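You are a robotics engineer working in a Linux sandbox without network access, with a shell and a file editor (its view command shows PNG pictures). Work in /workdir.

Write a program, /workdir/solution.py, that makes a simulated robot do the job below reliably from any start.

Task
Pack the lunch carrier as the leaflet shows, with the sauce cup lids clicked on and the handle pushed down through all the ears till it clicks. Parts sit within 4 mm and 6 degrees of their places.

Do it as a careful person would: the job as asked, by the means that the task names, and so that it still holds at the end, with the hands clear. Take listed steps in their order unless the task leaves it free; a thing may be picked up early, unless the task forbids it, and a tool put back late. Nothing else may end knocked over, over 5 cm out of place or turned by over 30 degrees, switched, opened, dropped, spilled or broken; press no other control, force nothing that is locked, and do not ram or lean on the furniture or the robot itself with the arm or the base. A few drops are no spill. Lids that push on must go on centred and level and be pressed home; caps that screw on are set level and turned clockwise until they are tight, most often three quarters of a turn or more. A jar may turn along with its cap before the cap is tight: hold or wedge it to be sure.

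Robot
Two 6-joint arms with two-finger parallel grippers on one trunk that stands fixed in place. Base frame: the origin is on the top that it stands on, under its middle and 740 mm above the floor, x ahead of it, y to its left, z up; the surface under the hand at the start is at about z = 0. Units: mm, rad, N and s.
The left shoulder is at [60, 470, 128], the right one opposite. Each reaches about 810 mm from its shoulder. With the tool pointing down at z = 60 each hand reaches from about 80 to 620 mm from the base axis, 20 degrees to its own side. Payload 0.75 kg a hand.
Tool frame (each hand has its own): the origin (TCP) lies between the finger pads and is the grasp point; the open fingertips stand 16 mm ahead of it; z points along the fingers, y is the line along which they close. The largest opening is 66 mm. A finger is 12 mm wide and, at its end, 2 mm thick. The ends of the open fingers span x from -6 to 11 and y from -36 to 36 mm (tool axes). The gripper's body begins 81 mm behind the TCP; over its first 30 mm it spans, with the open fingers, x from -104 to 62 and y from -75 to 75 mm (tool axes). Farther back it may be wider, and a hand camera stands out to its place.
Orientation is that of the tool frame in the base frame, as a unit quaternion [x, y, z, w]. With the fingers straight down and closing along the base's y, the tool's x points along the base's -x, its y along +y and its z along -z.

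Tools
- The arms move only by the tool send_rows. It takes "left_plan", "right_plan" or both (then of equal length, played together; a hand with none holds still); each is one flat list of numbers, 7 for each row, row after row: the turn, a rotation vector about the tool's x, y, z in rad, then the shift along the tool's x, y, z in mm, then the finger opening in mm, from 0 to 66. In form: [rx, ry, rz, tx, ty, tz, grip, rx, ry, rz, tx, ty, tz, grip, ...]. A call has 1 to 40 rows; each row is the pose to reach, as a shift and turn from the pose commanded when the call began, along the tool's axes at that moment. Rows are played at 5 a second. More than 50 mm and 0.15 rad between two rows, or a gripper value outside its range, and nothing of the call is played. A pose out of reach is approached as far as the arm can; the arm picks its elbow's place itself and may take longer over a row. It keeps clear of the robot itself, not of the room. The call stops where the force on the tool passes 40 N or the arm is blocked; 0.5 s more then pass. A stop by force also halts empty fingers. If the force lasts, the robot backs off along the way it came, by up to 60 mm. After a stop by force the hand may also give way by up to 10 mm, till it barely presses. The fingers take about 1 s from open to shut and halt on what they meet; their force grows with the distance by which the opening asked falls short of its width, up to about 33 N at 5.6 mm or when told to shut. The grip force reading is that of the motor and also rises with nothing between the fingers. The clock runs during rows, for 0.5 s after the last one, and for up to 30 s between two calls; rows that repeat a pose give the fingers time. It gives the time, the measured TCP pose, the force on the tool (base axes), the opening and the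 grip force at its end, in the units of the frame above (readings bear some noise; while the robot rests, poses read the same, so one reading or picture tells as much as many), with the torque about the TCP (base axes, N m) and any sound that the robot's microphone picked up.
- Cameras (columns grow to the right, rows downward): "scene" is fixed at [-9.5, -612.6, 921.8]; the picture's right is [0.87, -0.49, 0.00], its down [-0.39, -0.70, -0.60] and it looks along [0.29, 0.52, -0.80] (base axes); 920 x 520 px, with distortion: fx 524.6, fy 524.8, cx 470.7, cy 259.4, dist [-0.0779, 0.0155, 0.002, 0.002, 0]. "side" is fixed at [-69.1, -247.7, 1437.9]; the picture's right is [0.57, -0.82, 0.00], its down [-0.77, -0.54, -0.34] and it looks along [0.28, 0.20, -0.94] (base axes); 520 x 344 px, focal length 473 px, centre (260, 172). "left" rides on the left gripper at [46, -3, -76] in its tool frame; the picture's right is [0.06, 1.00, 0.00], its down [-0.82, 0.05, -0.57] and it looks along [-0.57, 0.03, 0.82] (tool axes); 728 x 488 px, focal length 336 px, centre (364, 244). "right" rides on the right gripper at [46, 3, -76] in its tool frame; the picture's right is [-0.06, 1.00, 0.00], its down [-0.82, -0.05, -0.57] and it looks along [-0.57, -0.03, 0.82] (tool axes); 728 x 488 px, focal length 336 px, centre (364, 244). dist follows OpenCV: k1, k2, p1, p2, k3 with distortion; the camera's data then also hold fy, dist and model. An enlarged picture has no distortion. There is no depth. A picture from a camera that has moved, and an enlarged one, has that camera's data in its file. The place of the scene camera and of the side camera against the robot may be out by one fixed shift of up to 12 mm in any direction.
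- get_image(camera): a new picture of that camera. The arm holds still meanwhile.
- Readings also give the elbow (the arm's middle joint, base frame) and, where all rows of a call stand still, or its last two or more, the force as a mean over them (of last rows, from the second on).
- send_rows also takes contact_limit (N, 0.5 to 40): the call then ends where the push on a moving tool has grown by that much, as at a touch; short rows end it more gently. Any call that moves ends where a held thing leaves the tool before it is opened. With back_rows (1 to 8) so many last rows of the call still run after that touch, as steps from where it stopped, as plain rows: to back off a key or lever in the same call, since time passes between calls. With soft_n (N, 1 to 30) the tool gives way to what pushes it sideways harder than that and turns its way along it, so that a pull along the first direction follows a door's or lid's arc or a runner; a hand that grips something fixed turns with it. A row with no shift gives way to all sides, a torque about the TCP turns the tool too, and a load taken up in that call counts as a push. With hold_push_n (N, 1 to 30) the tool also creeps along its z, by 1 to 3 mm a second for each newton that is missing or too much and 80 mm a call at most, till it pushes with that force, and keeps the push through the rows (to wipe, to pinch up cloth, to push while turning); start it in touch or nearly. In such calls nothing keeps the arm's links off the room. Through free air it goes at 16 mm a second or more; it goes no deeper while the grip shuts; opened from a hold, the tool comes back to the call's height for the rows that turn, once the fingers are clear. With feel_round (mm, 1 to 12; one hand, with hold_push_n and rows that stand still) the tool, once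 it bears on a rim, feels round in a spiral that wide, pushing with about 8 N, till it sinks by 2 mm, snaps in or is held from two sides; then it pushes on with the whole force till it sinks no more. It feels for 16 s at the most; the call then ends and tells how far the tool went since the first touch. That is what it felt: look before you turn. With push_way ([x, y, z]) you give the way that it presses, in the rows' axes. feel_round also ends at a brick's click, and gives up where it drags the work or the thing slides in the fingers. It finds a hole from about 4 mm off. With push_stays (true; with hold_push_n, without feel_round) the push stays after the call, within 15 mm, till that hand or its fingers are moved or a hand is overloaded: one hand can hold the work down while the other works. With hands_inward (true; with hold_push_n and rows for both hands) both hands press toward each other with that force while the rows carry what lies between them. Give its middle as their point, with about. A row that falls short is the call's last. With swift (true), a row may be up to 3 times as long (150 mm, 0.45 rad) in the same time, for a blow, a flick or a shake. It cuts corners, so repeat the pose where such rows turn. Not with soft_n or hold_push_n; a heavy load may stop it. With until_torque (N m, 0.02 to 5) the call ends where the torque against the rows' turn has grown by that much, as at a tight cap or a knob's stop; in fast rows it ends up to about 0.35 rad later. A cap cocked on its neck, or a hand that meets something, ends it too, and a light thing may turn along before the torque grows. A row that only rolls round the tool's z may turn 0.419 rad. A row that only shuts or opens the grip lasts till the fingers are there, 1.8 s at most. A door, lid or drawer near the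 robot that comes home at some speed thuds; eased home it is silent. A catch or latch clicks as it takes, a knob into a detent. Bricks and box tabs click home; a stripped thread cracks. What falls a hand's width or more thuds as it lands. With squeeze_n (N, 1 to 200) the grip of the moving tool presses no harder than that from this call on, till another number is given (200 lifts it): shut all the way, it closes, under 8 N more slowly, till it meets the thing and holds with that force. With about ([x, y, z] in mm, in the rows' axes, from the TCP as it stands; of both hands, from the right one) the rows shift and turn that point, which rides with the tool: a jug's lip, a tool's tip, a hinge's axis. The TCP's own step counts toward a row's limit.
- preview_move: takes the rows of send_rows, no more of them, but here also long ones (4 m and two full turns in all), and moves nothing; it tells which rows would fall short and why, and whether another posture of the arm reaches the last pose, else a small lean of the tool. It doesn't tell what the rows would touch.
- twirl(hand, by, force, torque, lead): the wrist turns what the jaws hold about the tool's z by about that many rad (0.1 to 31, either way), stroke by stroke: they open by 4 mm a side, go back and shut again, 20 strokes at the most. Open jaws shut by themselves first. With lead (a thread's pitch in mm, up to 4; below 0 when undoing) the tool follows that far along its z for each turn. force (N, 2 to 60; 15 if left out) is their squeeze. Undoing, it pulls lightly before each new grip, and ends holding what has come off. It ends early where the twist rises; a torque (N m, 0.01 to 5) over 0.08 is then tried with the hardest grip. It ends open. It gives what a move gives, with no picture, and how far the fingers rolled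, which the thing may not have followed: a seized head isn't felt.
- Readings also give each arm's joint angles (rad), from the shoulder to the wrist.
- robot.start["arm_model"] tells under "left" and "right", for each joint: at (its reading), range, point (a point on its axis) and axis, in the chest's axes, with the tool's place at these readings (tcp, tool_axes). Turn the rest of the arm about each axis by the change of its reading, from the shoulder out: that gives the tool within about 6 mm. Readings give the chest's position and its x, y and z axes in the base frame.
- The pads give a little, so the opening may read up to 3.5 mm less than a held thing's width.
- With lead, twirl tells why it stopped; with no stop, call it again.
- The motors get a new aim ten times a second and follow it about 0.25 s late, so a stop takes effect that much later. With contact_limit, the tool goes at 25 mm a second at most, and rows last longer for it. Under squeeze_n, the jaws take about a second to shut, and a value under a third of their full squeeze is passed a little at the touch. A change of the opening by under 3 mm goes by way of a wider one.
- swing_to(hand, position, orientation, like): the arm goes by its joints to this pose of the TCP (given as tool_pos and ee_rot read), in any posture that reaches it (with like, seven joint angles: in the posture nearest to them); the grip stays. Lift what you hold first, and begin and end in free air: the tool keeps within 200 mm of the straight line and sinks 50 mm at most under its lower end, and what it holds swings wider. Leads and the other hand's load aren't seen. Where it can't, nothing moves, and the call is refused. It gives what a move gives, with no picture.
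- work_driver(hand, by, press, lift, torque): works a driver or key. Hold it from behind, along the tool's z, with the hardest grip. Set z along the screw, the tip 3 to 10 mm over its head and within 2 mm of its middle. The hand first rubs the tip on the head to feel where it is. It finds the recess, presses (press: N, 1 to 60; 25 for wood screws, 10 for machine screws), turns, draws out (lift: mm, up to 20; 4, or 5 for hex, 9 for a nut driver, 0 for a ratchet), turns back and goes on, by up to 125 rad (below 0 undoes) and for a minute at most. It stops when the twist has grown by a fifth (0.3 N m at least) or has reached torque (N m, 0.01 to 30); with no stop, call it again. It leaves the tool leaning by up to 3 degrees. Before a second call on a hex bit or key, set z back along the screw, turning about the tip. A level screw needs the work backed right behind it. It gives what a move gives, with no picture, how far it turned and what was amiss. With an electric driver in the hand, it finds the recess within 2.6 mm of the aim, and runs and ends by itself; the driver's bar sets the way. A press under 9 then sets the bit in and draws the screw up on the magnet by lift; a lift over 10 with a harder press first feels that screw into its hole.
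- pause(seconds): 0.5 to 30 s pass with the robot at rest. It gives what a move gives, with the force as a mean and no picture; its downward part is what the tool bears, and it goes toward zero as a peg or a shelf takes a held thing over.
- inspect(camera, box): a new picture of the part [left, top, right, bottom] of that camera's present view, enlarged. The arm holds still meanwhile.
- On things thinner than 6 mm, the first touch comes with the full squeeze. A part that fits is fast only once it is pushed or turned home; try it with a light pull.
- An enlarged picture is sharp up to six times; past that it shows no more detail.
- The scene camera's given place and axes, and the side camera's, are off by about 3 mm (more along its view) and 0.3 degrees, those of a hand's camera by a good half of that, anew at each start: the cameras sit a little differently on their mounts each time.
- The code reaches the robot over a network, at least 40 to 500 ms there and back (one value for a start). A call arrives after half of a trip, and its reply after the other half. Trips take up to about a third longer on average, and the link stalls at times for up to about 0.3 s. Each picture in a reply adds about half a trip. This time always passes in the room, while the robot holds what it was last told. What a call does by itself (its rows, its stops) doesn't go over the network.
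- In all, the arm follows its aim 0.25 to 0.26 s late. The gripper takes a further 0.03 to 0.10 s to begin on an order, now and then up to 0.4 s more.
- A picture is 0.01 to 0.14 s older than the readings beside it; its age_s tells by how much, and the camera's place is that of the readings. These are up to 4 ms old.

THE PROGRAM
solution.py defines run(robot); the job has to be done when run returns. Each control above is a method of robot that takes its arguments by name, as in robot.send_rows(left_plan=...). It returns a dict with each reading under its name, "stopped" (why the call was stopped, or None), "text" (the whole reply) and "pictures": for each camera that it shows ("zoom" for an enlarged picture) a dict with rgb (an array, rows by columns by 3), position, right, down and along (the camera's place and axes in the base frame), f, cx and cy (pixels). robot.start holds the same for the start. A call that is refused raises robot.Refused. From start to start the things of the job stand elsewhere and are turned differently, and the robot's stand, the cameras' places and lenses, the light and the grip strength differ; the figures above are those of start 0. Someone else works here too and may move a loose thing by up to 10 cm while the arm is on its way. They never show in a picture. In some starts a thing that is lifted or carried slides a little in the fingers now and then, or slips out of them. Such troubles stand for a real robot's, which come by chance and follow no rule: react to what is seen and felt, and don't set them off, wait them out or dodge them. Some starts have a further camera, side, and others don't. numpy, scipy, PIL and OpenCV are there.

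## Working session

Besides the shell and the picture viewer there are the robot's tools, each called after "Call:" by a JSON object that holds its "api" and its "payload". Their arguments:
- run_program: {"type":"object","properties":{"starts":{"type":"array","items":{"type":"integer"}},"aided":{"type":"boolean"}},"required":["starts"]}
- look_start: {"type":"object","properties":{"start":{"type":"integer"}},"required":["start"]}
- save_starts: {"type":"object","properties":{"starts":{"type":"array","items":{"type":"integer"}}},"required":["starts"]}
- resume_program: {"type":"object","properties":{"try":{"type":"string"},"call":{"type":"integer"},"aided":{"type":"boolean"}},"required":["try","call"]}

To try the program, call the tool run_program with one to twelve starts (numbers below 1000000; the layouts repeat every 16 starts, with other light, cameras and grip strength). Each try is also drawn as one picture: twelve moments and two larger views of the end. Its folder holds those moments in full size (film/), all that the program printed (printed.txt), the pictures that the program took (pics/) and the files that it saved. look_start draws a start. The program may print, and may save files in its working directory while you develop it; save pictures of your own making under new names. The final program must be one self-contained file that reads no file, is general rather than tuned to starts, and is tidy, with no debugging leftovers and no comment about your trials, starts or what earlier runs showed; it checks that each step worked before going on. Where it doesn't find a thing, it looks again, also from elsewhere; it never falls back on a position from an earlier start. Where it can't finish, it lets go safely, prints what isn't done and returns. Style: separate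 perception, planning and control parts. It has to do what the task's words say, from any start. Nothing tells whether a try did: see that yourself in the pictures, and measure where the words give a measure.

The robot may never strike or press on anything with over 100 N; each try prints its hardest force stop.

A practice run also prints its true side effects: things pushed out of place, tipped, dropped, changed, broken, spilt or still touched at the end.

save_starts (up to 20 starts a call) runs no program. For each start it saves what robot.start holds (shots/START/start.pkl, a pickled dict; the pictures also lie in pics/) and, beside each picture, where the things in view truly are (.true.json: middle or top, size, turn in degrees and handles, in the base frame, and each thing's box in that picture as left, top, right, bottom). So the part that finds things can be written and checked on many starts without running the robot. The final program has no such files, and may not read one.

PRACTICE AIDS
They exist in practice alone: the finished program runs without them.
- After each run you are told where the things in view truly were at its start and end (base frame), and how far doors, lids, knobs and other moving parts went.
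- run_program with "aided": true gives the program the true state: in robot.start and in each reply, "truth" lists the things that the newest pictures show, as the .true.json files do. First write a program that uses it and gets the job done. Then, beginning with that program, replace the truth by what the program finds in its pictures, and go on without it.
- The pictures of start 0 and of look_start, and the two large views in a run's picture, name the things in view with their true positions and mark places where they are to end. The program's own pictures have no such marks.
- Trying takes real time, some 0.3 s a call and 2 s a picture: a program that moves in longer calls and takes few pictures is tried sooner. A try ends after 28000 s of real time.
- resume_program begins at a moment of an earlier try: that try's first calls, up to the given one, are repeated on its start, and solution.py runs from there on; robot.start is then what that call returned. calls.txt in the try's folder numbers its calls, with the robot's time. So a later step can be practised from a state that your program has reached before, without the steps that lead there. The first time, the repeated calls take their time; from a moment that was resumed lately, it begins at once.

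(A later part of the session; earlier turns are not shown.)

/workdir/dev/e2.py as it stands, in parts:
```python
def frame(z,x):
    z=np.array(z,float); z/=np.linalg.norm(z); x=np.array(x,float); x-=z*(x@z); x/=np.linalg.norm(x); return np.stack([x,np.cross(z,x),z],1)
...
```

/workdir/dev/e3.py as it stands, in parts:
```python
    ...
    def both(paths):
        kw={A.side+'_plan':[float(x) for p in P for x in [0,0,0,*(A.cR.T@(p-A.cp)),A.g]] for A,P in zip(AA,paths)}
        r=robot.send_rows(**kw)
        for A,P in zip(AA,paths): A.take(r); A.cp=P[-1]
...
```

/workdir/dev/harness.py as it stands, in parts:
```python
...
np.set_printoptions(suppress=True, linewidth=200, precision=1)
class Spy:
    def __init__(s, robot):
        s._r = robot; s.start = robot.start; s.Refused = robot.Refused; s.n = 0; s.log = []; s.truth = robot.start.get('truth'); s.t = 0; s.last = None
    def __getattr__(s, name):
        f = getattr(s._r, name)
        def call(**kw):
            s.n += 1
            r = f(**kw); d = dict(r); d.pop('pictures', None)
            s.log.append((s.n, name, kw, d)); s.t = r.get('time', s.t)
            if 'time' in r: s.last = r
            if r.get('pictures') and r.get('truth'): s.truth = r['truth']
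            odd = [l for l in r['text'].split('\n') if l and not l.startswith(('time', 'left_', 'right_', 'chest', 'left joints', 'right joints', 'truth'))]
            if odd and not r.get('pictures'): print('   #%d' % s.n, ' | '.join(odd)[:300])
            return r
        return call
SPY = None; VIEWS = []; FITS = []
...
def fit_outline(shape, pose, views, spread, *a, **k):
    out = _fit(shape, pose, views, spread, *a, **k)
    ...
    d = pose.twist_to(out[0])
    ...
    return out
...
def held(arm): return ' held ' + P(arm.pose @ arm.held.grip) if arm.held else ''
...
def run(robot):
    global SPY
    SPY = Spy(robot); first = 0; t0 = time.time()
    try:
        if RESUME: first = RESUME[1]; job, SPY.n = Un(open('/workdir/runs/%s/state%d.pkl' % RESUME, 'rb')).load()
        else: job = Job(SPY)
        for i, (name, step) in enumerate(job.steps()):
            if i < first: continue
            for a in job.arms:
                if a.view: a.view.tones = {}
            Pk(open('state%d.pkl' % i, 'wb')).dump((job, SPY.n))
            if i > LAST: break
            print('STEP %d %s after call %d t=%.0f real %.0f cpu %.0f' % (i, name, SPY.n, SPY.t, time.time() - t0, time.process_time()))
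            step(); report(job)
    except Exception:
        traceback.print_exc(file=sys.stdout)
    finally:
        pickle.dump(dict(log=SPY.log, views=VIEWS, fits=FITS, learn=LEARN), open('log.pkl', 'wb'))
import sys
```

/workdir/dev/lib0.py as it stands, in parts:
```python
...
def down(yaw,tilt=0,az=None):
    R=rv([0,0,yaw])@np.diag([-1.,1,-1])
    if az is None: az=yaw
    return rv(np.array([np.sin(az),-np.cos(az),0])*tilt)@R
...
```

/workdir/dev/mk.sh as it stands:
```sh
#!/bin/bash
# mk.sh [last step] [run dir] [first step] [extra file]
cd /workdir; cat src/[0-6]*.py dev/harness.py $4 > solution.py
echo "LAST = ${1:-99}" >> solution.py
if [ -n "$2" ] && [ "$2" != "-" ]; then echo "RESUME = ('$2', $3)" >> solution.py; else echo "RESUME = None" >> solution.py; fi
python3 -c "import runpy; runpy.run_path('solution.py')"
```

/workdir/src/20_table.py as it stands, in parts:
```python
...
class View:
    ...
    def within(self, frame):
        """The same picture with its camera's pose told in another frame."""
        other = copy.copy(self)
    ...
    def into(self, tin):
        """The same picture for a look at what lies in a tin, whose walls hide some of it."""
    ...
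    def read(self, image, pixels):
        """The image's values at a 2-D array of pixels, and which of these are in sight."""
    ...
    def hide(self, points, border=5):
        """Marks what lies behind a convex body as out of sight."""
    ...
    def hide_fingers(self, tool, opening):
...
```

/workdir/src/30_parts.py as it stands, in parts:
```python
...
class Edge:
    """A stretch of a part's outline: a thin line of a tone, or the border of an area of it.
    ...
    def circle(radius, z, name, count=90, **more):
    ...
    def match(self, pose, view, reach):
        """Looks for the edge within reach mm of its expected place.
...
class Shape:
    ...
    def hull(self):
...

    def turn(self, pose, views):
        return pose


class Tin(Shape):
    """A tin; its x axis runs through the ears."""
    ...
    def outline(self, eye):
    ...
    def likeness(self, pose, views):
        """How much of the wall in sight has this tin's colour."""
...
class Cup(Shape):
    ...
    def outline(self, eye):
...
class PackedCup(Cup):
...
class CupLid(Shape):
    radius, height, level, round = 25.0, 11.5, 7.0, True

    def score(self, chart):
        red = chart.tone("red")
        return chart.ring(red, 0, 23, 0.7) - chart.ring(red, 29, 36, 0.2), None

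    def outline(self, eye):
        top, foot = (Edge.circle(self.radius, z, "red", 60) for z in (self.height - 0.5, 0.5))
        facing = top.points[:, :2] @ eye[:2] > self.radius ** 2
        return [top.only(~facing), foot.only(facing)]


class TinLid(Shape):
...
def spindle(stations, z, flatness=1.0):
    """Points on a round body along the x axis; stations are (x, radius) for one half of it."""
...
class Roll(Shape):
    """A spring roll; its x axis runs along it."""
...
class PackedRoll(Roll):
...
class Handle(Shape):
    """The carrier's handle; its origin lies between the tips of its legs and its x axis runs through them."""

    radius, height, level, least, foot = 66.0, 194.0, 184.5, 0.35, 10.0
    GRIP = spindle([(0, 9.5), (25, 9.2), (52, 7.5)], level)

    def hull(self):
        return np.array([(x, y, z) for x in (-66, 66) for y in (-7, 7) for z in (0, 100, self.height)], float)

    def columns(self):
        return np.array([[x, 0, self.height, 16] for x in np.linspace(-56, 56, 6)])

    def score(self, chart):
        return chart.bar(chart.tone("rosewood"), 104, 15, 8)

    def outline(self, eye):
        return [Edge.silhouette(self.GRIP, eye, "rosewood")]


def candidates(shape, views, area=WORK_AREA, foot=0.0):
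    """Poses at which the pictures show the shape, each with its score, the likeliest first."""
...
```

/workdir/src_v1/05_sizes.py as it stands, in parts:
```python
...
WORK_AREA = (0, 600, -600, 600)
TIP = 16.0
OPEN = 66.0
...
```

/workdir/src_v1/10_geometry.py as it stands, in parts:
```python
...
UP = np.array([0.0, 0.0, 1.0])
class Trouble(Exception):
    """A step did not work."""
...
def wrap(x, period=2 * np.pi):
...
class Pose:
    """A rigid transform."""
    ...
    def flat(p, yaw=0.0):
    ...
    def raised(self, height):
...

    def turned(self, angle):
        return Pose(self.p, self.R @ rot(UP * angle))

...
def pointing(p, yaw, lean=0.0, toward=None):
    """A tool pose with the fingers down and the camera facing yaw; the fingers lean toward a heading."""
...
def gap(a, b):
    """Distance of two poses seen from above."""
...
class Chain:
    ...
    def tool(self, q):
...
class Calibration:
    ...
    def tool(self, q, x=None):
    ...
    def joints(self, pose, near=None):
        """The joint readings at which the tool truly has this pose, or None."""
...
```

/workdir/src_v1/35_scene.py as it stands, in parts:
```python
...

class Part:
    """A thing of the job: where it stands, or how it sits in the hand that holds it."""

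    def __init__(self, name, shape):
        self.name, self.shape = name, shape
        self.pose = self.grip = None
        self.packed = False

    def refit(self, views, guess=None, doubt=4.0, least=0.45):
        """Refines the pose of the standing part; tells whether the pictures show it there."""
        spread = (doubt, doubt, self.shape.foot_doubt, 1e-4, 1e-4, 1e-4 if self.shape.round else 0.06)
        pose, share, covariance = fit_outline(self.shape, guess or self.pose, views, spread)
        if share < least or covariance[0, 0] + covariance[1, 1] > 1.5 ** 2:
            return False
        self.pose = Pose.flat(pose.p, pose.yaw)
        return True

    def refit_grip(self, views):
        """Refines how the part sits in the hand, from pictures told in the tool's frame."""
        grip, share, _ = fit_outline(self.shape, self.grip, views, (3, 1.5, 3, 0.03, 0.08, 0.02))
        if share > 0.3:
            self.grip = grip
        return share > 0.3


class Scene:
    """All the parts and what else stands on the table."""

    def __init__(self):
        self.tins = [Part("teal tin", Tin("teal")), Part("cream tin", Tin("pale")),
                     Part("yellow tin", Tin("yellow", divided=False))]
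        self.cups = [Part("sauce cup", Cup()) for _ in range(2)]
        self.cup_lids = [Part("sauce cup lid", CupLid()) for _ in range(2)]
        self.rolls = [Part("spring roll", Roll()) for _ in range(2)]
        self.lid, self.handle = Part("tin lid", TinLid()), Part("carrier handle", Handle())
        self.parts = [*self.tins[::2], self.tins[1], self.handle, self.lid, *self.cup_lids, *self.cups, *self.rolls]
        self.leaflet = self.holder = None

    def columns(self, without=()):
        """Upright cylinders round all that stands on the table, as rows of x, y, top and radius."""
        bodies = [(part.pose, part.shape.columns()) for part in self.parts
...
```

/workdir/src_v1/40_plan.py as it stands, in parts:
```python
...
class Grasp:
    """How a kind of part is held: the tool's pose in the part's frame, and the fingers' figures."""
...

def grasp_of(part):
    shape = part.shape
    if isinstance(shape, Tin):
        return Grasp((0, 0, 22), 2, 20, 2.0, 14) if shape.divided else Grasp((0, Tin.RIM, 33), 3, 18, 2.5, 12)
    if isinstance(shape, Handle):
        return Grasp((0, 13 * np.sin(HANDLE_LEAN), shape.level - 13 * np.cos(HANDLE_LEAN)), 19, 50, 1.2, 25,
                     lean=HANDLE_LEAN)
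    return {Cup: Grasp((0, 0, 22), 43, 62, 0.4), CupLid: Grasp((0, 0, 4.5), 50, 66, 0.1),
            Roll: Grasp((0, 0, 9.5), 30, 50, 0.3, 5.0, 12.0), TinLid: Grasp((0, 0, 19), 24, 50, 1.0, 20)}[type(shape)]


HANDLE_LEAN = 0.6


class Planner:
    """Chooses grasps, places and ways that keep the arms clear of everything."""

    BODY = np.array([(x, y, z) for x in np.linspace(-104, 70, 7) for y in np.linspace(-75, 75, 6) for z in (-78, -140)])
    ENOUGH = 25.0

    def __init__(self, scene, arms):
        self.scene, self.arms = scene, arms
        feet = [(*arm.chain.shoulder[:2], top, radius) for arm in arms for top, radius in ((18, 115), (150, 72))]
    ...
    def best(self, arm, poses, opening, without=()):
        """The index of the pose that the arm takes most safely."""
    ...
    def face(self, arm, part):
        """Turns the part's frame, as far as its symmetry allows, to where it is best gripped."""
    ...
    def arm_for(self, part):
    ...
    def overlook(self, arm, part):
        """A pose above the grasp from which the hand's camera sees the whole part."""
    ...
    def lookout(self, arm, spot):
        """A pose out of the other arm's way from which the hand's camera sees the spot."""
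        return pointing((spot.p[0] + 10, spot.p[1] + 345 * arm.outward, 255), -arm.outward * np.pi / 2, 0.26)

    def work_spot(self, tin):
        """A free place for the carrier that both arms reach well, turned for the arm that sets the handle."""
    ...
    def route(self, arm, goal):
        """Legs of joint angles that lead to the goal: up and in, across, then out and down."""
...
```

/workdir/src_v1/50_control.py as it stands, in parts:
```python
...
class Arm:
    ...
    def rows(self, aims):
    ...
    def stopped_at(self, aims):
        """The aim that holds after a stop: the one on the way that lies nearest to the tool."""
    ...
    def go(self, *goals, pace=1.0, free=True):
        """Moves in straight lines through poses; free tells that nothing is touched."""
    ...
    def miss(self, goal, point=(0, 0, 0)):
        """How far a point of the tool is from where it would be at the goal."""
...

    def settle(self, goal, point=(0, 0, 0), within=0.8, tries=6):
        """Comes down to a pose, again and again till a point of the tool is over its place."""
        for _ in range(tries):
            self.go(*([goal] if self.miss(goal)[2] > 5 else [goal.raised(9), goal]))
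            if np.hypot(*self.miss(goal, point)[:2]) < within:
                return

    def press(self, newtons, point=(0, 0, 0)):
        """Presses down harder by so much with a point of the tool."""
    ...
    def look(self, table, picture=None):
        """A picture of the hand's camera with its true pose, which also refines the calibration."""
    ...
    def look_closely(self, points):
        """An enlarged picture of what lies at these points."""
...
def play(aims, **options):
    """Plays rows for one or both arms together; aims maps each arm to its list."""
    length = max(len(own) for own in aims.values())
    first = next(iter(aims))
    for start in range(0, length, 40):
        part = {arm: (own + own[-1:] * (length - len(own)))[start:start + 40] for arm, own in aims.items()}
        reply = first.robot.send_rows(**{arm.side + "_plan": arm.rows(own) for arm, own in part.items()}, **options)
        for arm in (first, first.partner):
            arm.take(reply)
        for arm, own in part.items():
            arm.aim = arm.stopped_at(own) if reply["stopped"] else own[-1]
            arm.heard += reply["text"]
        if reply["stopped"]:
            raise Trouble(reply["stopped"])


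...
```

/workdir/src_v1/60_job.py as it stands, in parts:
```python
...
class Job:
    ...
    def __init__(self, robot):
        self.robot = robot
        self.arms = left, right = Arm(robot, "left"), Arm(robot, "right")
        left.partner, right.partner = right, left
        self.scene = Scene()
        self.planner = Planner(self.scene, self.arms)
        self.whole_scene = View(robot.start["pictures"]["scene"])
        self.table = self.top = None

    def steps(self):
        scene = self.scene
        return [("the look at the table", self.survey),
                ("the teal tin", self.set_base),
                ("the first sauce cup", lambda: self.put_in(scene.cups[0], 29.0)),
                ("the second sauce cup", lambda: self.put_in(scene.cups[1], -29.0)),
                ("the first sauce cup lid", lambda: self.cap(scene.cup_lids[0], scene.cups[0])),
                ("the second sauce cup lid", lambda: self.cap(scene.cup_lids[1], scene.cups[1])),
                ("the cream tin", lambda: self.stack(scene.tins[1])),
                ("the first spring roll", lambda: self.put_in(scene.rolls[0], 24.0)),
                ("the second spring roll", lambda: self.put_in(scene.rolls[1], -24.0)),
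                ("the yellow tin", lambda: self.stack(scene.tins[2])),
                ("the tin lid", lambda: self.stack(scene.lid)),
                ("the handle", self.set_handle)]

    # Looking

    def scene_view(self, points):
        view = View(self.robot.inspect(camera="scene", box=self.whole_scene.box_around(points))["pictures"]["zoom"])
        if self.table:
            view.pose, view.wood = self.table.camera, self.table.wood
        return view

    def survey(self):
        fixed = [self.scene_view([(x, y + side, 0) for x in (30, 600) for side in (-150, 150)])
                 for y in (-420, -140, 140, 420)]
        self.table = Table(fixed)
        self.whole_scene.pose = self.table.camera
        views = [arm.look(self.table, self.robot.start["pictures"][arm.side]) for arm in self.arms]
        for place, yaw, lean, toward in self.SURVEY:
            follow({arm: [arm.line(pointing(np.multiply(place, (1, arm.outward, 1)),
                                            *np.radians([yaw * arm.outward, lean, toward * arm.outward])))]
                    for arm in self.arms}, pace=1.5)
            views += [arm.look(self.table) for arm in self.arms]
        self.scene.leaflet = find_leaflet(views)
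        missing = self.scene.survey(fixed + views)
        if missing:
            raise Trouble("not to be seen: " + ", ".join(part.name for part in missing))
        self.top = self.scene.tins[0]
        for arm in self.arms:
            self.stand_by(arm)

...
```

```bash
cd /workdir && cat > dev/ed.py <<'E'
def sub(path, a, b, n=1):
    s = open(path).read(); assert s.count(a) >= 1, (path, a); open(path, 'w').write(s.replace(a, b) if n == 0 else s.replace(a, b, n))
def between(path, a, b, new):
    s = open(path).read(); i = s.index(a); j = s.index(b, i + 1) if b else len(s); open(path, 'w').write(s[:i] + new + s[j:])
G, T, PT, S, PL, C, J = ['src/%s.py' % n for n in '10_geometry 20_table 30_parts 35_scene 40_plan 50_control 60_job'.split()]
E
python3 - <<'E'
exec(open('dev/ed.py').read())
sub(G, "    def turned(self, angle):", '''    def backed(self, distance):
        return self @ Pose(-UP * distance)

    def turned(self, angle):''')
between(S, "class Part:", None, '''class Part:
    """A thing of the job: where it belongs, and where it stands or how it sits in a hand."""

    def __init__(self, name, shape, base=None, seat=(0, 0, 0), turn=0.0, packed_shape=None):
        self.name, self.shapes = name, (shape, packed_shape or shape)
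        self.base, self.seat = base, Pose.flat(seat, turn)
        self.pose = self.grip = None
        self.packed = self.clicked = False

    @property
    def shape(self):
        return self.shapes[self.packed]

    @property
    def place(self):
        return self.base.pose @ self.seat if self.base else self.seat

    def refit(self, views, guess=None, least=0.45):
        """Refines the pose of the standing part; tells whether the pictures show it there."""
        spread = (4, 4, self.shape.foot_doubt, 1e-4, 1e-4, 1e-4 if self.shape.round else 0.06)
        pose, share, covariance = fit_outline(self.shape, guess or self.pose, views, spread)
        if share < least or covariance[0, 0] + covariance[1, 1] > 1.5 ** 2:
            return False
        before = (self.pose or pose).yaw
        self.pose = Pose.flat(pose.p, before + (0 if self.shape.round else wrap(pose.yaw - before, np.pi)))
        return True

    def refit_grip(self, views):
        """Refines how the part sits in the hand, from pictures told in the tool's frame."""
        for reaches in ((5.0, 2.5, 1.5), (14.0, 8.0, 5.0, 2.5, 1.5)):
            grip, share, _ = fit_outline(self.shape, self.grip, views, (3, 1.5, 3, 0.05, 0.08, 0.02), reaches)
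            if share > 0.4:
                self.grip = grip
                return True
        return False

    def in_sight(self, views):
        """Whether enough of the outline is in sight to tell where the part is."""
        return sum(edge.match(self.pose, view, 3.0)[1] for view in views
                   for edge in self.shape.outline(self.pose.inv @ view.pose.p)) > 28


class Scene:
    """All the parts, as the leaflet arranges them, and what else stands on the table."""

    def __init__(self):
        on_top = UP * Tin.PITCH
        teal = Part("teal tin", Tin("teal"))
        cream = Part("cream tin", Tin("pale"), teal, on_top)
        yellow = Part("yellow tin", Tin("yellow", divided=False), cream, on_top)
        cups = [Part("sauce cup", Cup(), teal, (0, y, Tin.FLOOR), np.pi / 2, PackedCup()) for y in (28.5, -28.5)]
        cup_lids = [Part("sauce cup lid", CupLid(), cup, UP * CupLid.SEAT) for cup in cups]
        rolls = [Part("spring roll", Roll(), cream, (0, y, Tin.FLOOR), 0.0, PackedRoll()) for y in (24, -24)]
        self.lid = Part("tin lid", TinLid(), yellow, on_top)
        self.handle = Part("carrier handle", Handle(), teal, UP * Handle.SEAT)
        self.tins = [teal, cream, yellow]
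        self.in_order = [teal, *cups, *cup_lids, cream, *rolls, yellow, self.lid, self.handle]
        self.parts = [teal, yellow, cream, self.handle, self.lid, *cup_lids, *cups, *rolls]
        self.leaflet = self.holder = None

    @property
    def top(self):
        """The highest tin of the carrier."""
        return self.tins[max(sum(tin.packed for tin in self.tins) - 1, 0)]

    def columns(self, without=()):
        """Upright cylinders round all that stands on the table, as rows of x, y, top and radius."""
        bodies = [(part.pose, part.shape.columns()) for part in self.parts
                  if part.pose and not part.grip and part not in without]
        if self.holder:
            bodies.append((self.holder, np.array([[x, 0, 50, 42] for x in np.linspace(-60, 60, 5)])))
        return np.vstack([np.zeros((0, 4))] + [np.c_[pose @ rows[:, :3], rows[:, 3]] for pose, rows in bodies])

    def search(self, part, views, area=WORK_AREA):
        """Looks for the part in an area, leaving out the places of other parts."""
        others, shape = self.columns([p for p in self.parts if p is part or p.packed and part.packed]), part.shape
        for _, pose in candidates(shape, views, area, part.pose.p[2] if part.packed else shape.foot):
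            if (np.hypot(*(others[:, :2] - pose.p[:2]).T) < others[:, 3] + 8).any() and part is not self.handle:
                continue
            if part.pose is None and part in self.tins and shape.likeness(pose, views) < 0.12:
                continue
            pose = fit_outline(shape, pose, views, (5, 5, 0.1, 1e-4, 1e-4, 0.1), (8.0, 4.0))[0]
            if part.refit(views, shape.turn(pose, views)):
                return True
        return False

    def follow(self, part, views, reach=140):
        """Finds the part again, at its place or as far off as somebody may have moved it."""
        x, y = part.pose.p[:2]
        return part.refit(views) or self.search(part, views, (x - reach, x + reach, y - reach, y + reach))

    def follow_carrier(self, views):
        """Finds the carrier again, and what lies open in its highest tin."""
        top = self.lid if self.lid.packed else self.top
        before = top.pose
        if not self.follow(top, views):
            raise Trouble(f"the {top.name} is not to be seen")
        shift = Pose.flat(np.r_[top.pose.p[:2], before.p[2]], top.pose.yaw) @ before.inv
        standing = [part for part in self.in_order if part.packed and not part.grip and part is not top]
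        for part in standing:
            part.pose = shift @ part.pose
        views = [view.into(top) for view in views]
        for part in (part for part in standing if part.base is top):
            shown = next((lid for lid in standing if lid.base is part), part)
            if shown.in_sight(views) and not self.follow(shown, views, 30):
                raise Trouble(f"the {shown.name} is not to be seen")
            if shown.clicked:
                part.pose = shown.pose @ shown.seat.inv

    def survey(self, views):
        """Looks for all parts that are not found yet, and gives those that are still missing."""
        for part in self.parts:
            if part.pose is None and self.search(part, views) and part is self.handle:
                self.holder = part.pose.raised(-part.pose.p[2])
        return [part for part in self.parts if part.pose is None]

''')
sub(PT, '''    radius, height, level, round = 25.0, 11.5, 7.0, True
''', '''    radius, height, level, round = 25.0, 11.5, 7.0, True
    SEAT = 23.0
''')
sub(PT, "    GRIP = spindle([(0, 9.5)", "    SEAT = 18.0\n    GRIP = spindle([(0, 9.5)")

between(PL, "def grasp_of", "class Planner", '''def grasp_of(part):
    shape = part.shapes[0]
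    if isinstance(shape, Tin):
        return Grasp((0, 0, 22), 2, 20, 2.0, 14) if shape.divided else Grasp((0, Tin.RIM, 33), 3, 18, 2.5, 12)
    if isinstance(shape, Handle):
        lean = 0.6
        return Grasp((0, 13 * np.sin(lean), shape.level - 13 * np.cos(lean)), 19, 50, 1.2, 25, lean=lean)
    return {Cup: Grasp((0, 0, 22), 43, 62, 0.4), CupLid: Grasp((0, 0, 4.5), 50, 66, 0.1),
            Roll: Grasp((0, 0, 9.5), 30, 50, 0.3, 5.0, 12.0), TinLid: Grasp((0, 0, 19), 24, 50, 1.0, 20)}[type(shape)]


''')
sub(C, '''    def settle(self, goal, point=(0, 0, 0), within=0.8, tries=6):
        """Comes down to a pose, again and again till a point of the tool is over its place."""
        for _ in range(tries):
            self.go(*([goal] if self.miss(goal)[2] > 5 else [goal.raised(9), goal]))
            if np.hypot(*self.miss(goal, point)[:2]) < within:
                return
''', '''    def aside(self, goal):
        """How far the tool, or the foot of what it holds, is beside where it would be at the goal."""
        points = self.held.grip @ self.held.shape.feet() if self.held else np.zeros((1, 3))
        return np.hypot(*self.miss(goal, points)[:, :2].T).max()

    def settle(self, goal, within=0.8, tries=6):
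        """Comes down to a pose, again and again till it ends near enough."""
        for _ in range(tries):
            self.go(*([goal] if self.miss(goal)[2] > 5 else [goal.raised(9), goal]))
            if self.aside(goal) < within:
                return

    def sink_to(self, goal):
        """Goes straight down to the height of a pose, touching what is in the way."""
        self.go(self.pose.raised(-self.miss(goal)[2]), free=False)
''')
sub(PT, '''    def turn(self, pose, views):
        return pose
''', '''    def feet(self):
        """The points that have to be over their places when the part is set down."""
        return np.outer([0] if self.round else [-1, 1], (self.radius, 0, 0))

    def turn(self, pose, views):
        return pose
''')
sub(C, '''            arm.aim = arm.stopped_at(own) if reply["stopped"] else own[-1]
''', '''            arm.aim = arm.q if "now the measured one" in reply["text"] else (
                arm.stopped_at(own) if reply["stopped"] else own[-1])
''')
between(J, "    def steps(self):", "    # Looking", '''    def steps(self):
        return [("the look at the table", self.survey)] + [(part.name, lambda part=part: self.pack(part)) for part in self.scene.in_order]

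''')
sub(J, "self.table = self.top = None", "self.table = None")
between(J, "        self.top = self.scene.tins[0]", None, '''        self.scene.top.seat = self.planner.work_spot(self.scene.top)
        for arm in self.arms:
            self.stand_by(arm)

    def find(self, part, views):
        if not self.scene.follow(part, views):
            raise Trouble(f"the {part.name} is not to be seen")

    def work_level(self):
        top = self.scene.top
        return top.pose if top.packed else top.seat

    def look_at_work(self, arm):
        """Pictures of the carrier from the working hand and from the other one, with the hand's load blanked out.

        They first tell how that load sits in the hand."""
        part, around = arm.held, self.work_level() @ np.vstack([Edge.circle(85, z, "", 12).points for z in (10, 65)])
        if part:
            around = np.vstack([around, arm.pose @ part.grip @ (1.15 * part.shape.hull())])
        views = [arm.look(self.table), arm.partner.look_closely(around)]
        views[1].hide_fingers(arm.pose, arm.width)
        if part:
            if not part.refit_grip([view.within(arm.pose) for view in views[:1 if part.packed else 2]]):
                raise Trouble(f"the {part.name} is not to be seen in the hand")
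            for view in views:
                view.hide(arm.pose @ part.grip @ part.shape.hull())
        return views

    # Moving

    def travel(self, arm, goal):
        follow({arm: self.planner.route(arm, goal)}, pace=1.2 if arm.held else 1.7)

    def stand_by(self, arm):
        lookout = self.planner.lookout(arm, self.work_level())
        if np.linalg.norm(arm.miss(lookout, (-100, 0, 0))) > 30:
            arm.opening = OPEN
            self.travel(arm, lookout)
            arm.look(self.table)

    def pick(self, part):
        """Takes the part up with the nearer arm, and gives that arm."""
        arm, grasp = self.planner.arm_for(part), grasp_of(part)
        self.stand_by(arm.partner)
        depth = part.shape.height - (grasp.tool @ (0, 0, TIP))[2]
        for _ in range(4):
            self.planner.face(arm, part)
            before, arm.opening = part.pose, OPEN
            self.travel(arm, self.planner.overlook(arm, part))
            views = [arm.look(self.table)]
            self.find(part, views)
            if gap(before, part.pose) < 10 and abs(wrap(before.yaw - part.pose.yaw)) < 0.2:
                arm.go((part.pose @ grasp.tool).backed(depth + 22), pace=1.7)
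                views.append(arm.look(self.table))
                if part.refit(views[1:]) and part.refit(views):
                    break
        else:
            raise Trouble(f"the {part.name} does not stay where it is seen")
        goal, arm.opening = part.pose @ grasp.tool, grasp.opening
        arm.settle(goal.backed(depth + 5), 2.5)
        arm.go(goal)
        for _ in range(3):
            if abs(arm.miss(goal)[2]) > 1.5:
                arm.go(goal.backed(9), goal)
        arm.grip(0.0, grasp.squeeze)
        if not grasp.width - 5 < arm.width < grasp.width + 3:
            raise Trouble(f"the fingers did not close on the {part.name}")
        seen, part.grip = arm.pose.inv @ part.pose, grasp.tool.inv
        part.grip.p[::2] = seen.p[::2]
        arm.held, arm.load, part.packed = part, grasp.weight, False
        arm.go(arm.pose.raised(75 if part is self.scene.handle else 45))
        return arm

    def goal(self, arm):
        """The pose of the tool at which the held part is in its place."""
        return arm.held.place @ arm.held.grip.inv

    def bring(self, arm, height):
        """Carries the held part over its place, turned as it suits the arm, and looks at both."""
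        part = arm.held
        turns = np.radians(np.arange(0, 360, 30 if part is self.scene.lid else 180))
        poses = [part.place.turned(turn).raised(height) @ part.grip.inv for turn in turns]
        part.seat = part.seat.turned(turns[self.planner.best(arm, poses, arm.width)])
        self.travel(arm, self.goal(arm).raised(height))
        views = self.look_at_work(arm)
        if part.base:
            self.scene.follow_carrier(views)

    def home_in(self, arm, height, within):
        """Holds the part close over its place, till a fresh look agrees."""
        for _ in range(5):
            arm.settle(self.goal(arm).raised(height), within)
            self.look_at_work(arm)
            if arm.aside(self.goal(arm)) < within + 0.4:
                return
        raise Trouble(f"the {arm.held.name} does not come over its place")

    def let_go(self, arm):
        part = arm.held
        pose = arm.pose @ part.grip
        arm.grip(arm.width + grasp_of(part).release)
        part.pose, part.grip, arm.held, arm.load = Pose.flat(pose.p, pose.yaw), None, None, 0.0
        arm.go(arm.pose.backed(45))
        arm.opening = OPEN

    def look_over_work(self, arm):
        over = pointing(self.work_level().p, arm.pose.yaw + np.pi) @ Pose((20, 0, 0))
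        self.travel(arm, next(pose for pose in map(over.raised, range(190, 40, -15)) if arm.model.joints(pose) is not None))
        self.scene.follow_carrier(self.look_at_work(arm))

    # The steps

    def pack(self, part):
        arm = self.pick(part)
        ways = {Cup: self.put_in, Roll: self.put_in, CupLid: self.click_on, Handle: self.push_in}
        ways.get(type(part.shape), self.stack)(arm)
        self.let_go(arm)
        part.pose.p[2], part.packed = part.place.p[2], True
        self.look_over_work(arm)

    def stack(self, arm):
        self.bring(arm, 60)
        self.home_in(arm, 10, 1.0 if arm.held.base else 4.0)
        arm.sink_to(self.goal(arm).raised(-3))

    def put_in(self, arm):
        height = -2 if arm.held.shape.round else 11
        self.bring(arm, 65)
        arm.settle(self.goal(arm).raised(48), 2.0)
        arm.held.packed = True
        self.home_in(arm, height + 10, 1.2)
        arm.sink_to(self.goal(arm).raised(height))

    def click_on(self, arm):
        lid = arm.held
        self.bring(arm, 55)
        arm.settle(self.goal(arm).raised(26), 2.0)
        self.home_in(arm, 12, 0.8)
        arm.heard, pressed = "", 0
        arm.sink_to(self.goal(arm).raised(-2))
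        while "snap" not in arm.heard and pressed < 20:
            arm.press(4, lid.grip.p)
            pressed += 4
        lid.clicked = "snap" in arm.heard
        if pressed:
            arm.press(-pressed, lid.grip.p)
        if not lid.clicked:
            raise Trouble("the sauce cup lid did not click")

    def push_in(self, arm):
        raise Trouble("not written")

''')
sub(PL, '''pointing((spot.p[0] + 10, spot.p[1] + 345 * arm.outward, 255), -arm.outward * np.pi / 2, 0.26)''', '''pointing(spot.p * (1, 1, 0.8) + (10, 345 * arm.outward, 255), -arm.outward * np.pi / 2, 0.26)''')
sub('dev/harness.py', "job.top", "job.scene.top", 0)
E
dev/mk.sh 10
```

```text
(no output)
```

```bash
cd /workdir && python3 - <<'E'
exec(open('dev/ed.py').read())
H='dev/harness.py'
sub(H, "class Spy:", '''import builtins
def print(*a):
    with open('log.txt', 'a') as f: builtins.print(*a, file=f)
class Spy:''')
sub(H, "        traceback.print_exc(file=sys.stdout)\n", "        print(traceback.format_exc()); builtins.print('step', i, traceback.format_exc().strip().split('\\n')[-1][:200])\n")
sub(H, "    finally:\n", "    finally:\n        builtins.print('calls', SPY.n, 't', SPY.t, 'real', int(time.time() - t0))\n")
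E
dev/mk.sh 10
```

```text
(no output)
```

Call:
{"api": "run_program", "payload": {"starts": [2,3,4,5,7,8], "aided": true}}

```text
start 2: the program ran to its end; ended at 541 s after 299 calls; force stops 0; side effects: lc lid is still touched; picture: runs/012_start2/film.png
truly, at the start (base frame, mm): teal tin middle [261.0, -38.0, 26.0], turned -94.0 degrees; cream tin middle [95.0, 154.0, 26.0], turned -96.0 degrees; yellow tin middle [467.0, 74.0, 26.0], turned 178.0 degrees; tin lid middle [297.0, -415.0, 17.0], turned -145.0 degrees; sauce cup middle [326.0, 311.0, 16.0], turned 104.0 degrees; spring roll middle [147.0, -329.0, 13.0], turned 26.0 degrees; sauce cup middle [320.0, 142.0, 16.0], turned -54.0 degrees; spring roll middle [127.0, -151.0, 13.0], turned 17.0 degrees; sauce cup lid middle [438.0, 294.0, 6.0], turned -97.0 degrees; sauce cup lid middle [453.0, 193.0, 6.0], turned 42.0 degrees; carrier handle middle [416.0, -135.0, 107.0], turned -73.0 degrees; handle holder middle [418.0, -134.0, 25.0], turned -73.0 degrees; square dish middle [257.0, -245.0, 4.0], turned -90.0 degrees; leaflet middle [676.0, 137.0, 133.0], turned -91.0 degrees
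truly, at the end (base frame, mm): teal tin middle [191.0, 7.0, 26.0], turned -16.0 degrees; cream tin middle [192.0, 8.0, 72.0], turned -17.0 degrees; yellow tin middle [191.0, 9.0, 118.0], turned 163.0 degrees; tin lid middle [294.0, -413.0, 60.0], turned -144.0 degrees; sauce cup middle [184.0, -20.0, 23.0], turned 28.0 degrees; spring roll middle [184.0, -17.0, 66.0], turned 163.0 degrees; sauce cup middle [200.0, 36.0, 23.0], turned -101.0 degrees; spring roll middle [198.0, 31.0, 66.0], turned 162.0 degrees; sauce cup lid middle [184.0, -20.0, 36.0], turned 11.0 degrees; carrier handle middle [416.0, -135.0, 107.0], turned -73.0 degrees; square dish middle [257.0, -245.0, 4.0], turned -90.0 degrees; handle holder middle [418.0, -134.0, 25.0], turned -73.0 degrees
step 10 <run_path>.Trouble: the right arm does not reach that far
calls 299 t 540.8 real 793

start 3: the program ran to its end; ended at 504 s after 301 calls; force stops 0; side effects: lc lid is still touched; picture: runs/012_start3/film.png
truly, at the start (base frame, mm): teal tin middle [288.0, -77.0, 26.0], turned -90.0 degrees; cream tin middle [193.0, 148.0, 26.0], turned -69.0 degrees; yellow tin middle [432.0, 71.0, 26.0], turned -90.0 degrees; tin lid middle [466.0, -377.0, 17.0], turned 33.0 degrees; sauce cup middle [409.0, 285.0, 16.0], turned -136.0 degrees; spring roll middle [215.0, -376.0, 13.0], turned -176.0 degrees; sauce cup middle [327.0, 293.0, 16.0], turned 10.0 degrees; spring roll middle [142.0, -86.0, 13.0], turned 33.0 degrees; sauce cup lid middle [354.0, 199.0, 6.0], turned -111.0 degrees; sauce cup lid middle [233.0, 338.0, 6.0], turned -139.0 degrees; carrier handle middle [444.0, -175.0, 107.0], turned -82.0 degrees; square dish middle [257.0, -245.0, 4.0], turned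 -90.0 degrees; leaflet middle [638.0, 119.0, 133.0], turned -89.0 degrees; handle holder middle [447.0, -175.0, 25.0], turned -82.0 degrees
truly, at the end (base frame, mm): teal tin middle [238.0, -4.0, 26.0], turned -22.0 degrees; cream tin middle [238.0, -5.0, 72.0], turned -21.0 degrees; yellow tin middle [237.0, -5.0, 118.0], turned 159.0 degrees; tin lid middle [466.0, -376.0, 62.0], turned 33.0 degrees; spring roll middle [229.0, -28.0, 66.0], turned -22.0 degrees; sauce cup middle [226.0, -33.0, 23.0], turned -69.0 degrees; spring roll middle [249.0, 17.0, 66.0], turned 158.0 degrees; sauce cup lid middle [226.0, -33.0, 36.0], turned -178.0 degrees; sauce cup lid middle [249.0, 22.0, 36.0], turned 140.0 degrees; carrier handle middle [444.0, -175.0, 107.0], turned -82.0 degrees; handle holder middle [447.0, -175.0, 25.0], turned -82.0 degrees; square dish middle [257.0, -245.0, 4.0], turned -90.0 degrees
step 10 <run_path>.Trouble: the right arm does not reach that far
calls 301 t 504.3 real 751

start 4: the program ran to its end; ended at 467 s after 220 calls; force stops 0; side effects: none; picture: runs/012_start4/film.png
truly, at the start (base frame, mm): teal tin middle [243.0, -42.0, 26.0], turned -76.0 degrees; cream tin middle [219.0, 134.0, 26.0], turned 91.0 degrees; yellow tin middle [426.0, 83.0, 26.0], turned 68.0 degrees; tin lid middle [485.0, -368.0, 17.0], turned -55.0 degrees; sauce cup middle [328.0, 353.0, 16.0], turned 160.0 degrees; spring roll middle [283.0, -377.0, 13.0], turned 29.0 degrees; sauce cup middle [358.0, 279.0, 16.0], turned 91.0 degrees; spring roll middle [303.0, -227.0, 17.0], turned 109.0 degrees; sauce cup lid middle [487.0, 298.0, 6.0], turned -100.0 degrees; sauce cup lid middle [173.0, 264.0, 6.0], turned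 -145.0 degrees; carrier handle middle [426.0, -125.0, 107.0], turned -113.0 degrees; handle holder middle [429.0, -126.0, 25.0], turned -113.0 degrees; square dish middle [266.0, -257.0, 4.0], turned -87.0 degrees; leaflet middle [652.0, 253.0, 133.0], turned -87.0 degrees
truly, at the end (base frame, mm): teal tin middle [154.0, -24.0, 26.0], turned 169.0 degrees; cream tin middle [154.0, -24.0, 72.0], turned 169.0 degrees; yellow tin middle [426.0, 83.0, 26.0], turned 68.0 degrees; tin lid middle [485.0, -368.0, 17.0], turned -55.0 degrees; sauce cup middle [157.0, 3.0, 23.0], turned 104.0 degrees; spring roll middle [281.0, -376.0, 13.0], turned 31.0 degrees; sauce cup middle [148.0, -51.0, 23.0], turned 35.0 degrees; spring roll middle [303.0, -227.0, 17.0], turned 109.0 degrees; sauce cup lid middle [148.0, -51.0, 36.0], turned -112.0 degrees; sauce cup lid middle [157.0, 3.0, 36.0], turned 174.0 degrees; carrier handle middle [426.0, -125.0, 107.0], turned -113.0 degrees; square dish middle [266.0, -257.0, 4.0], turned -87.0 degrees; handle holder middle [429.0, -126.0, 25.0], turned -113.0 degrees
step 7 <run_path>.Trouble: stopped in row 9 (right hand): the held thing left the tool; the commanded pose is now the measured one
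calls 220 t 467.2 real 629

start 5: the program ran to its end; ended at 117 s after 74 calls; force stops 0; side effects: none; picture: runs/012_start5/film.png
truly, at the start (base frame, mm): teal tin middle [286.0, -76.0, 26.0], turned -85.0 degrees; cream tin middle [167.0, 138.0, 26.0], turned -5.0 degrees; yellow tin middle [353.0, 93.0, 26.0], turned 84.0 degrees; tin lid middle [486.0, -393.0, 17.0], turned 139.0 degrees; sauce cup middle [353.0, 382.0, 16.0], turned -116.0 degrees; spring roll middle [89.0, -227.0, 13.0], turned -120.0 degrees; sauce cup middle [332.0, 238.0, 16.0], turned -103.0 degrees; spring roll middle [125.0, -53.0, 13.0], turned 35.0 degrees; sauce cup lid middle [434.0, 261.0, 6.0], turned -53.0 degrees; sauce cup lid middle [86.0, 321.0, 6.0], turned -21.0 degrees; carrier handle middle [475.0, -168.0, 107.0], turned -79.0 degrees; leaflet middle [625.0, 190.0, 133.0], turned -93.0 degrees; square dish middle [257.0, -245.0, 4.0], turned -90.0 degrees
truly, at the end (base frame, mm): teal tin middle [235.0, 5.0, 26.0], turned -20.0 degrees; cream tin middle [167.0, 138.0, 26.0], turned -5.0 degrees; yellow tin middle [353.0, 93.0, 26.0], turned 84.0 degrees; tin lid middle [486.0, -393.0, 17.0], turned 139.0 degrees; sauce cup middle [353.0, 382.0, 16.0], turned -116.0 degrees; spring roll middle [89.0, -227.0, 13.0], turned -120.0 degrees; sauce cup middle [251.0, 176.0, 16.0], turned -7.0 degrees; spring roll middle [125.0, -53.0, 13.0], turned 35.0 degrees; sauce cup lid middle [434.0, 261.0, 6.0], turned -53.0 degrees; sauce cup lid middle [86.0, 321.0, 6.0], turned -21.0 degrees; carrier handle middle [475.0, -168.0, 107.0], turned -79.0 degrees; square dish middle [257.0, -245.0, 4.0], turned -90.0 degrees; leaflet middle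 [625.0, 190.0, 133.0], turned -93.0 degrees; handle holder middle [477.0, -168.0, 25.0], turned -79.0 degrees
step 2 <run_path>.Trouble: stopped in row 11 (left hand): the held thing left the tool; the commanded pose is now the measured one
calls 74 t 116.8 real 179

start 7: the program ran to its end; ended at 521 s after 307 calls; force stops 0; side effects: lc lid is still touched; picture: runs/012_start7/film.png
truly, at the start (base frame, mm): teal tin middle [181.0, -75.0, 26.0], turned -28.0 degrees; cream tin middle [163.0, 140.0, 26.0], turned -172.0 degrees; yellow tin middle [379.0, 122.0, 26.0], turned -89.0 degrees; tin lid middle [536.0, -386.0, 17.0], turned 61.0 degrees; sauce cup middle [316.0, 261.0, 16.0], turned -121.0 degrees; spring roll middle [82.0, -263.0, 13.0], turned -4.0 degrees; sauce cup middle [479.0, 290.0, 16.0], turned 86.0 degrees; spring roll middle [277.0, -279.0, 17.0], turned -41.0 degrees; sauce cup lid middle [400.0, 293.0, 6.0], turned -108.0 degrees; sauce cup lid middle [202.0, 343.0, 6.0], turned -83.0 degrees; carrier handle middle [425.0, -159.0, 107.0], turned -88.0 degrees; square dish middle [278.0, -259.0, 4.0], turned -82.0 degrees; leaflet middle [660.0, 143.0, 133.0], turned -92.0 degrees
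truly, at the end (base frame, mm): teal tin middle [234.0, -10.0, 26.0], turned -20.0 degrees; cream tin middle [234.0, -12.0, 74.0], turned 160.0 degrees; yellow tin middle [234.0, -11.0, 120.0], turned -20.0 degrees; tin lid middle [536.0, -387.0, 58.0], turned 61.0 degrees; sauce cup middle [244.0, 15.0, 23.0], turned 145.0 degrees; spring roll middle [226.0, -36.0, 70.0], turned -20.0 degrees; sauce cup middle [223.0, -35.0, 23.0], turned -23.0 degrees; spring roll middle [243.0, 10.0, 67.0], turned 160.0 degrees; sauce cup lid middle [244.0, 15.0, 36.0], turned 159.0 degrees; sauce cup lid middle [223.0, -35.0, 36.0], turned -148.0 degrees; carrier handle middle [425.0, -159.0, 107.0], turned -88.0 degrees; handle holder middle [428.0, -159.0, 25.0], turned -88.0 degrees; square dish middle [278.0, -259.0, 4.0], turned -82.0 degrees
step 10 <run_path>.Trouble: the right arm does not reach that far
calls 307 t 521.0 real 731

start 8: the program ran to its end; ended at 614 s after 332 calls; force stops 0; side effects: lc lid is still touched; picture: runs/012_start8/film.png
truly, at the start (base frame, mm): teal tin middle [163.0, -78.0, 26.0], turned 156.0 degrees; cream tin middle [151.0, 106.0, 26.0], turned -103.0 degrees; yellow tin middle [448.0, 121.0, 26.0], turned 131.0 degrees; tin lid middle [449.0, -334.0, 17.0], turned 93.0 degrees; sauce cup middle [166.0, 320.0, 16.0], turned -126.0 degrees; spring roll middle [96.0, -226.0, 13.0], turned -164.0 degrees; sauce cup middle [375.0, 315.0, 16.0], turned 108.0 degrees; spring roll middle [312.0, -260.0, 17.0], turned -70.0 degrees; sauce cup lid middle [474.0, 325.0, 6.0], turned -7.0 degrees; sauce cup lid middle [280.0, 204.0, 6.0], turned 168.0 degrees; carrier handle middle [483.0, -152.0, 107.0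], turned -108.0 degrees; square dish middle [271.0, -252.0, 4.0], turned -89.0 degrees
truly, at the end (base frame, mm): teal tin middle [256.0, -18.0, 26.0], turned -23.0 degrees; cream tin middle [256.0, -19.0, 72.0], turned 156.0 degrees; yellow tin middle [256.0, -18.0, 118.0], turned 156.0 degrees; tin lid middle [449.0, -331.0, 60.0], turned 93.0 degrees; sauce cup middle [268.0, 9.0, 23.0], turned -163.0 degrees; spring roll middle [266.0, 5.0, 66.0], turned 155.0 degrees; sauce cup middle [247.0, -45.0, 23.0], turned 24.0 degrees; spring roll middle [246.0, -42.0, 66.0], turned 158.0 degrees; sauce cup lid middle [268.0, 9.0, 36.0], turned -119.0 degrees; sauce cup lid middle [247.0, -45.0, 36.0], turned 114.0 degrees; carrier handle middle [483.0, -152.0, 107.0], turned -108.0 degrees; handle holder middle [486.0, -152.0, 25.0], turned -108.0 degrees; square dish middle [271.0, -252.0, 4.0], turned -89.0 degrees
step 10 <run_path>.Trouble: the right arm does not reach that far
calls 332 t 614.1 real 919
```

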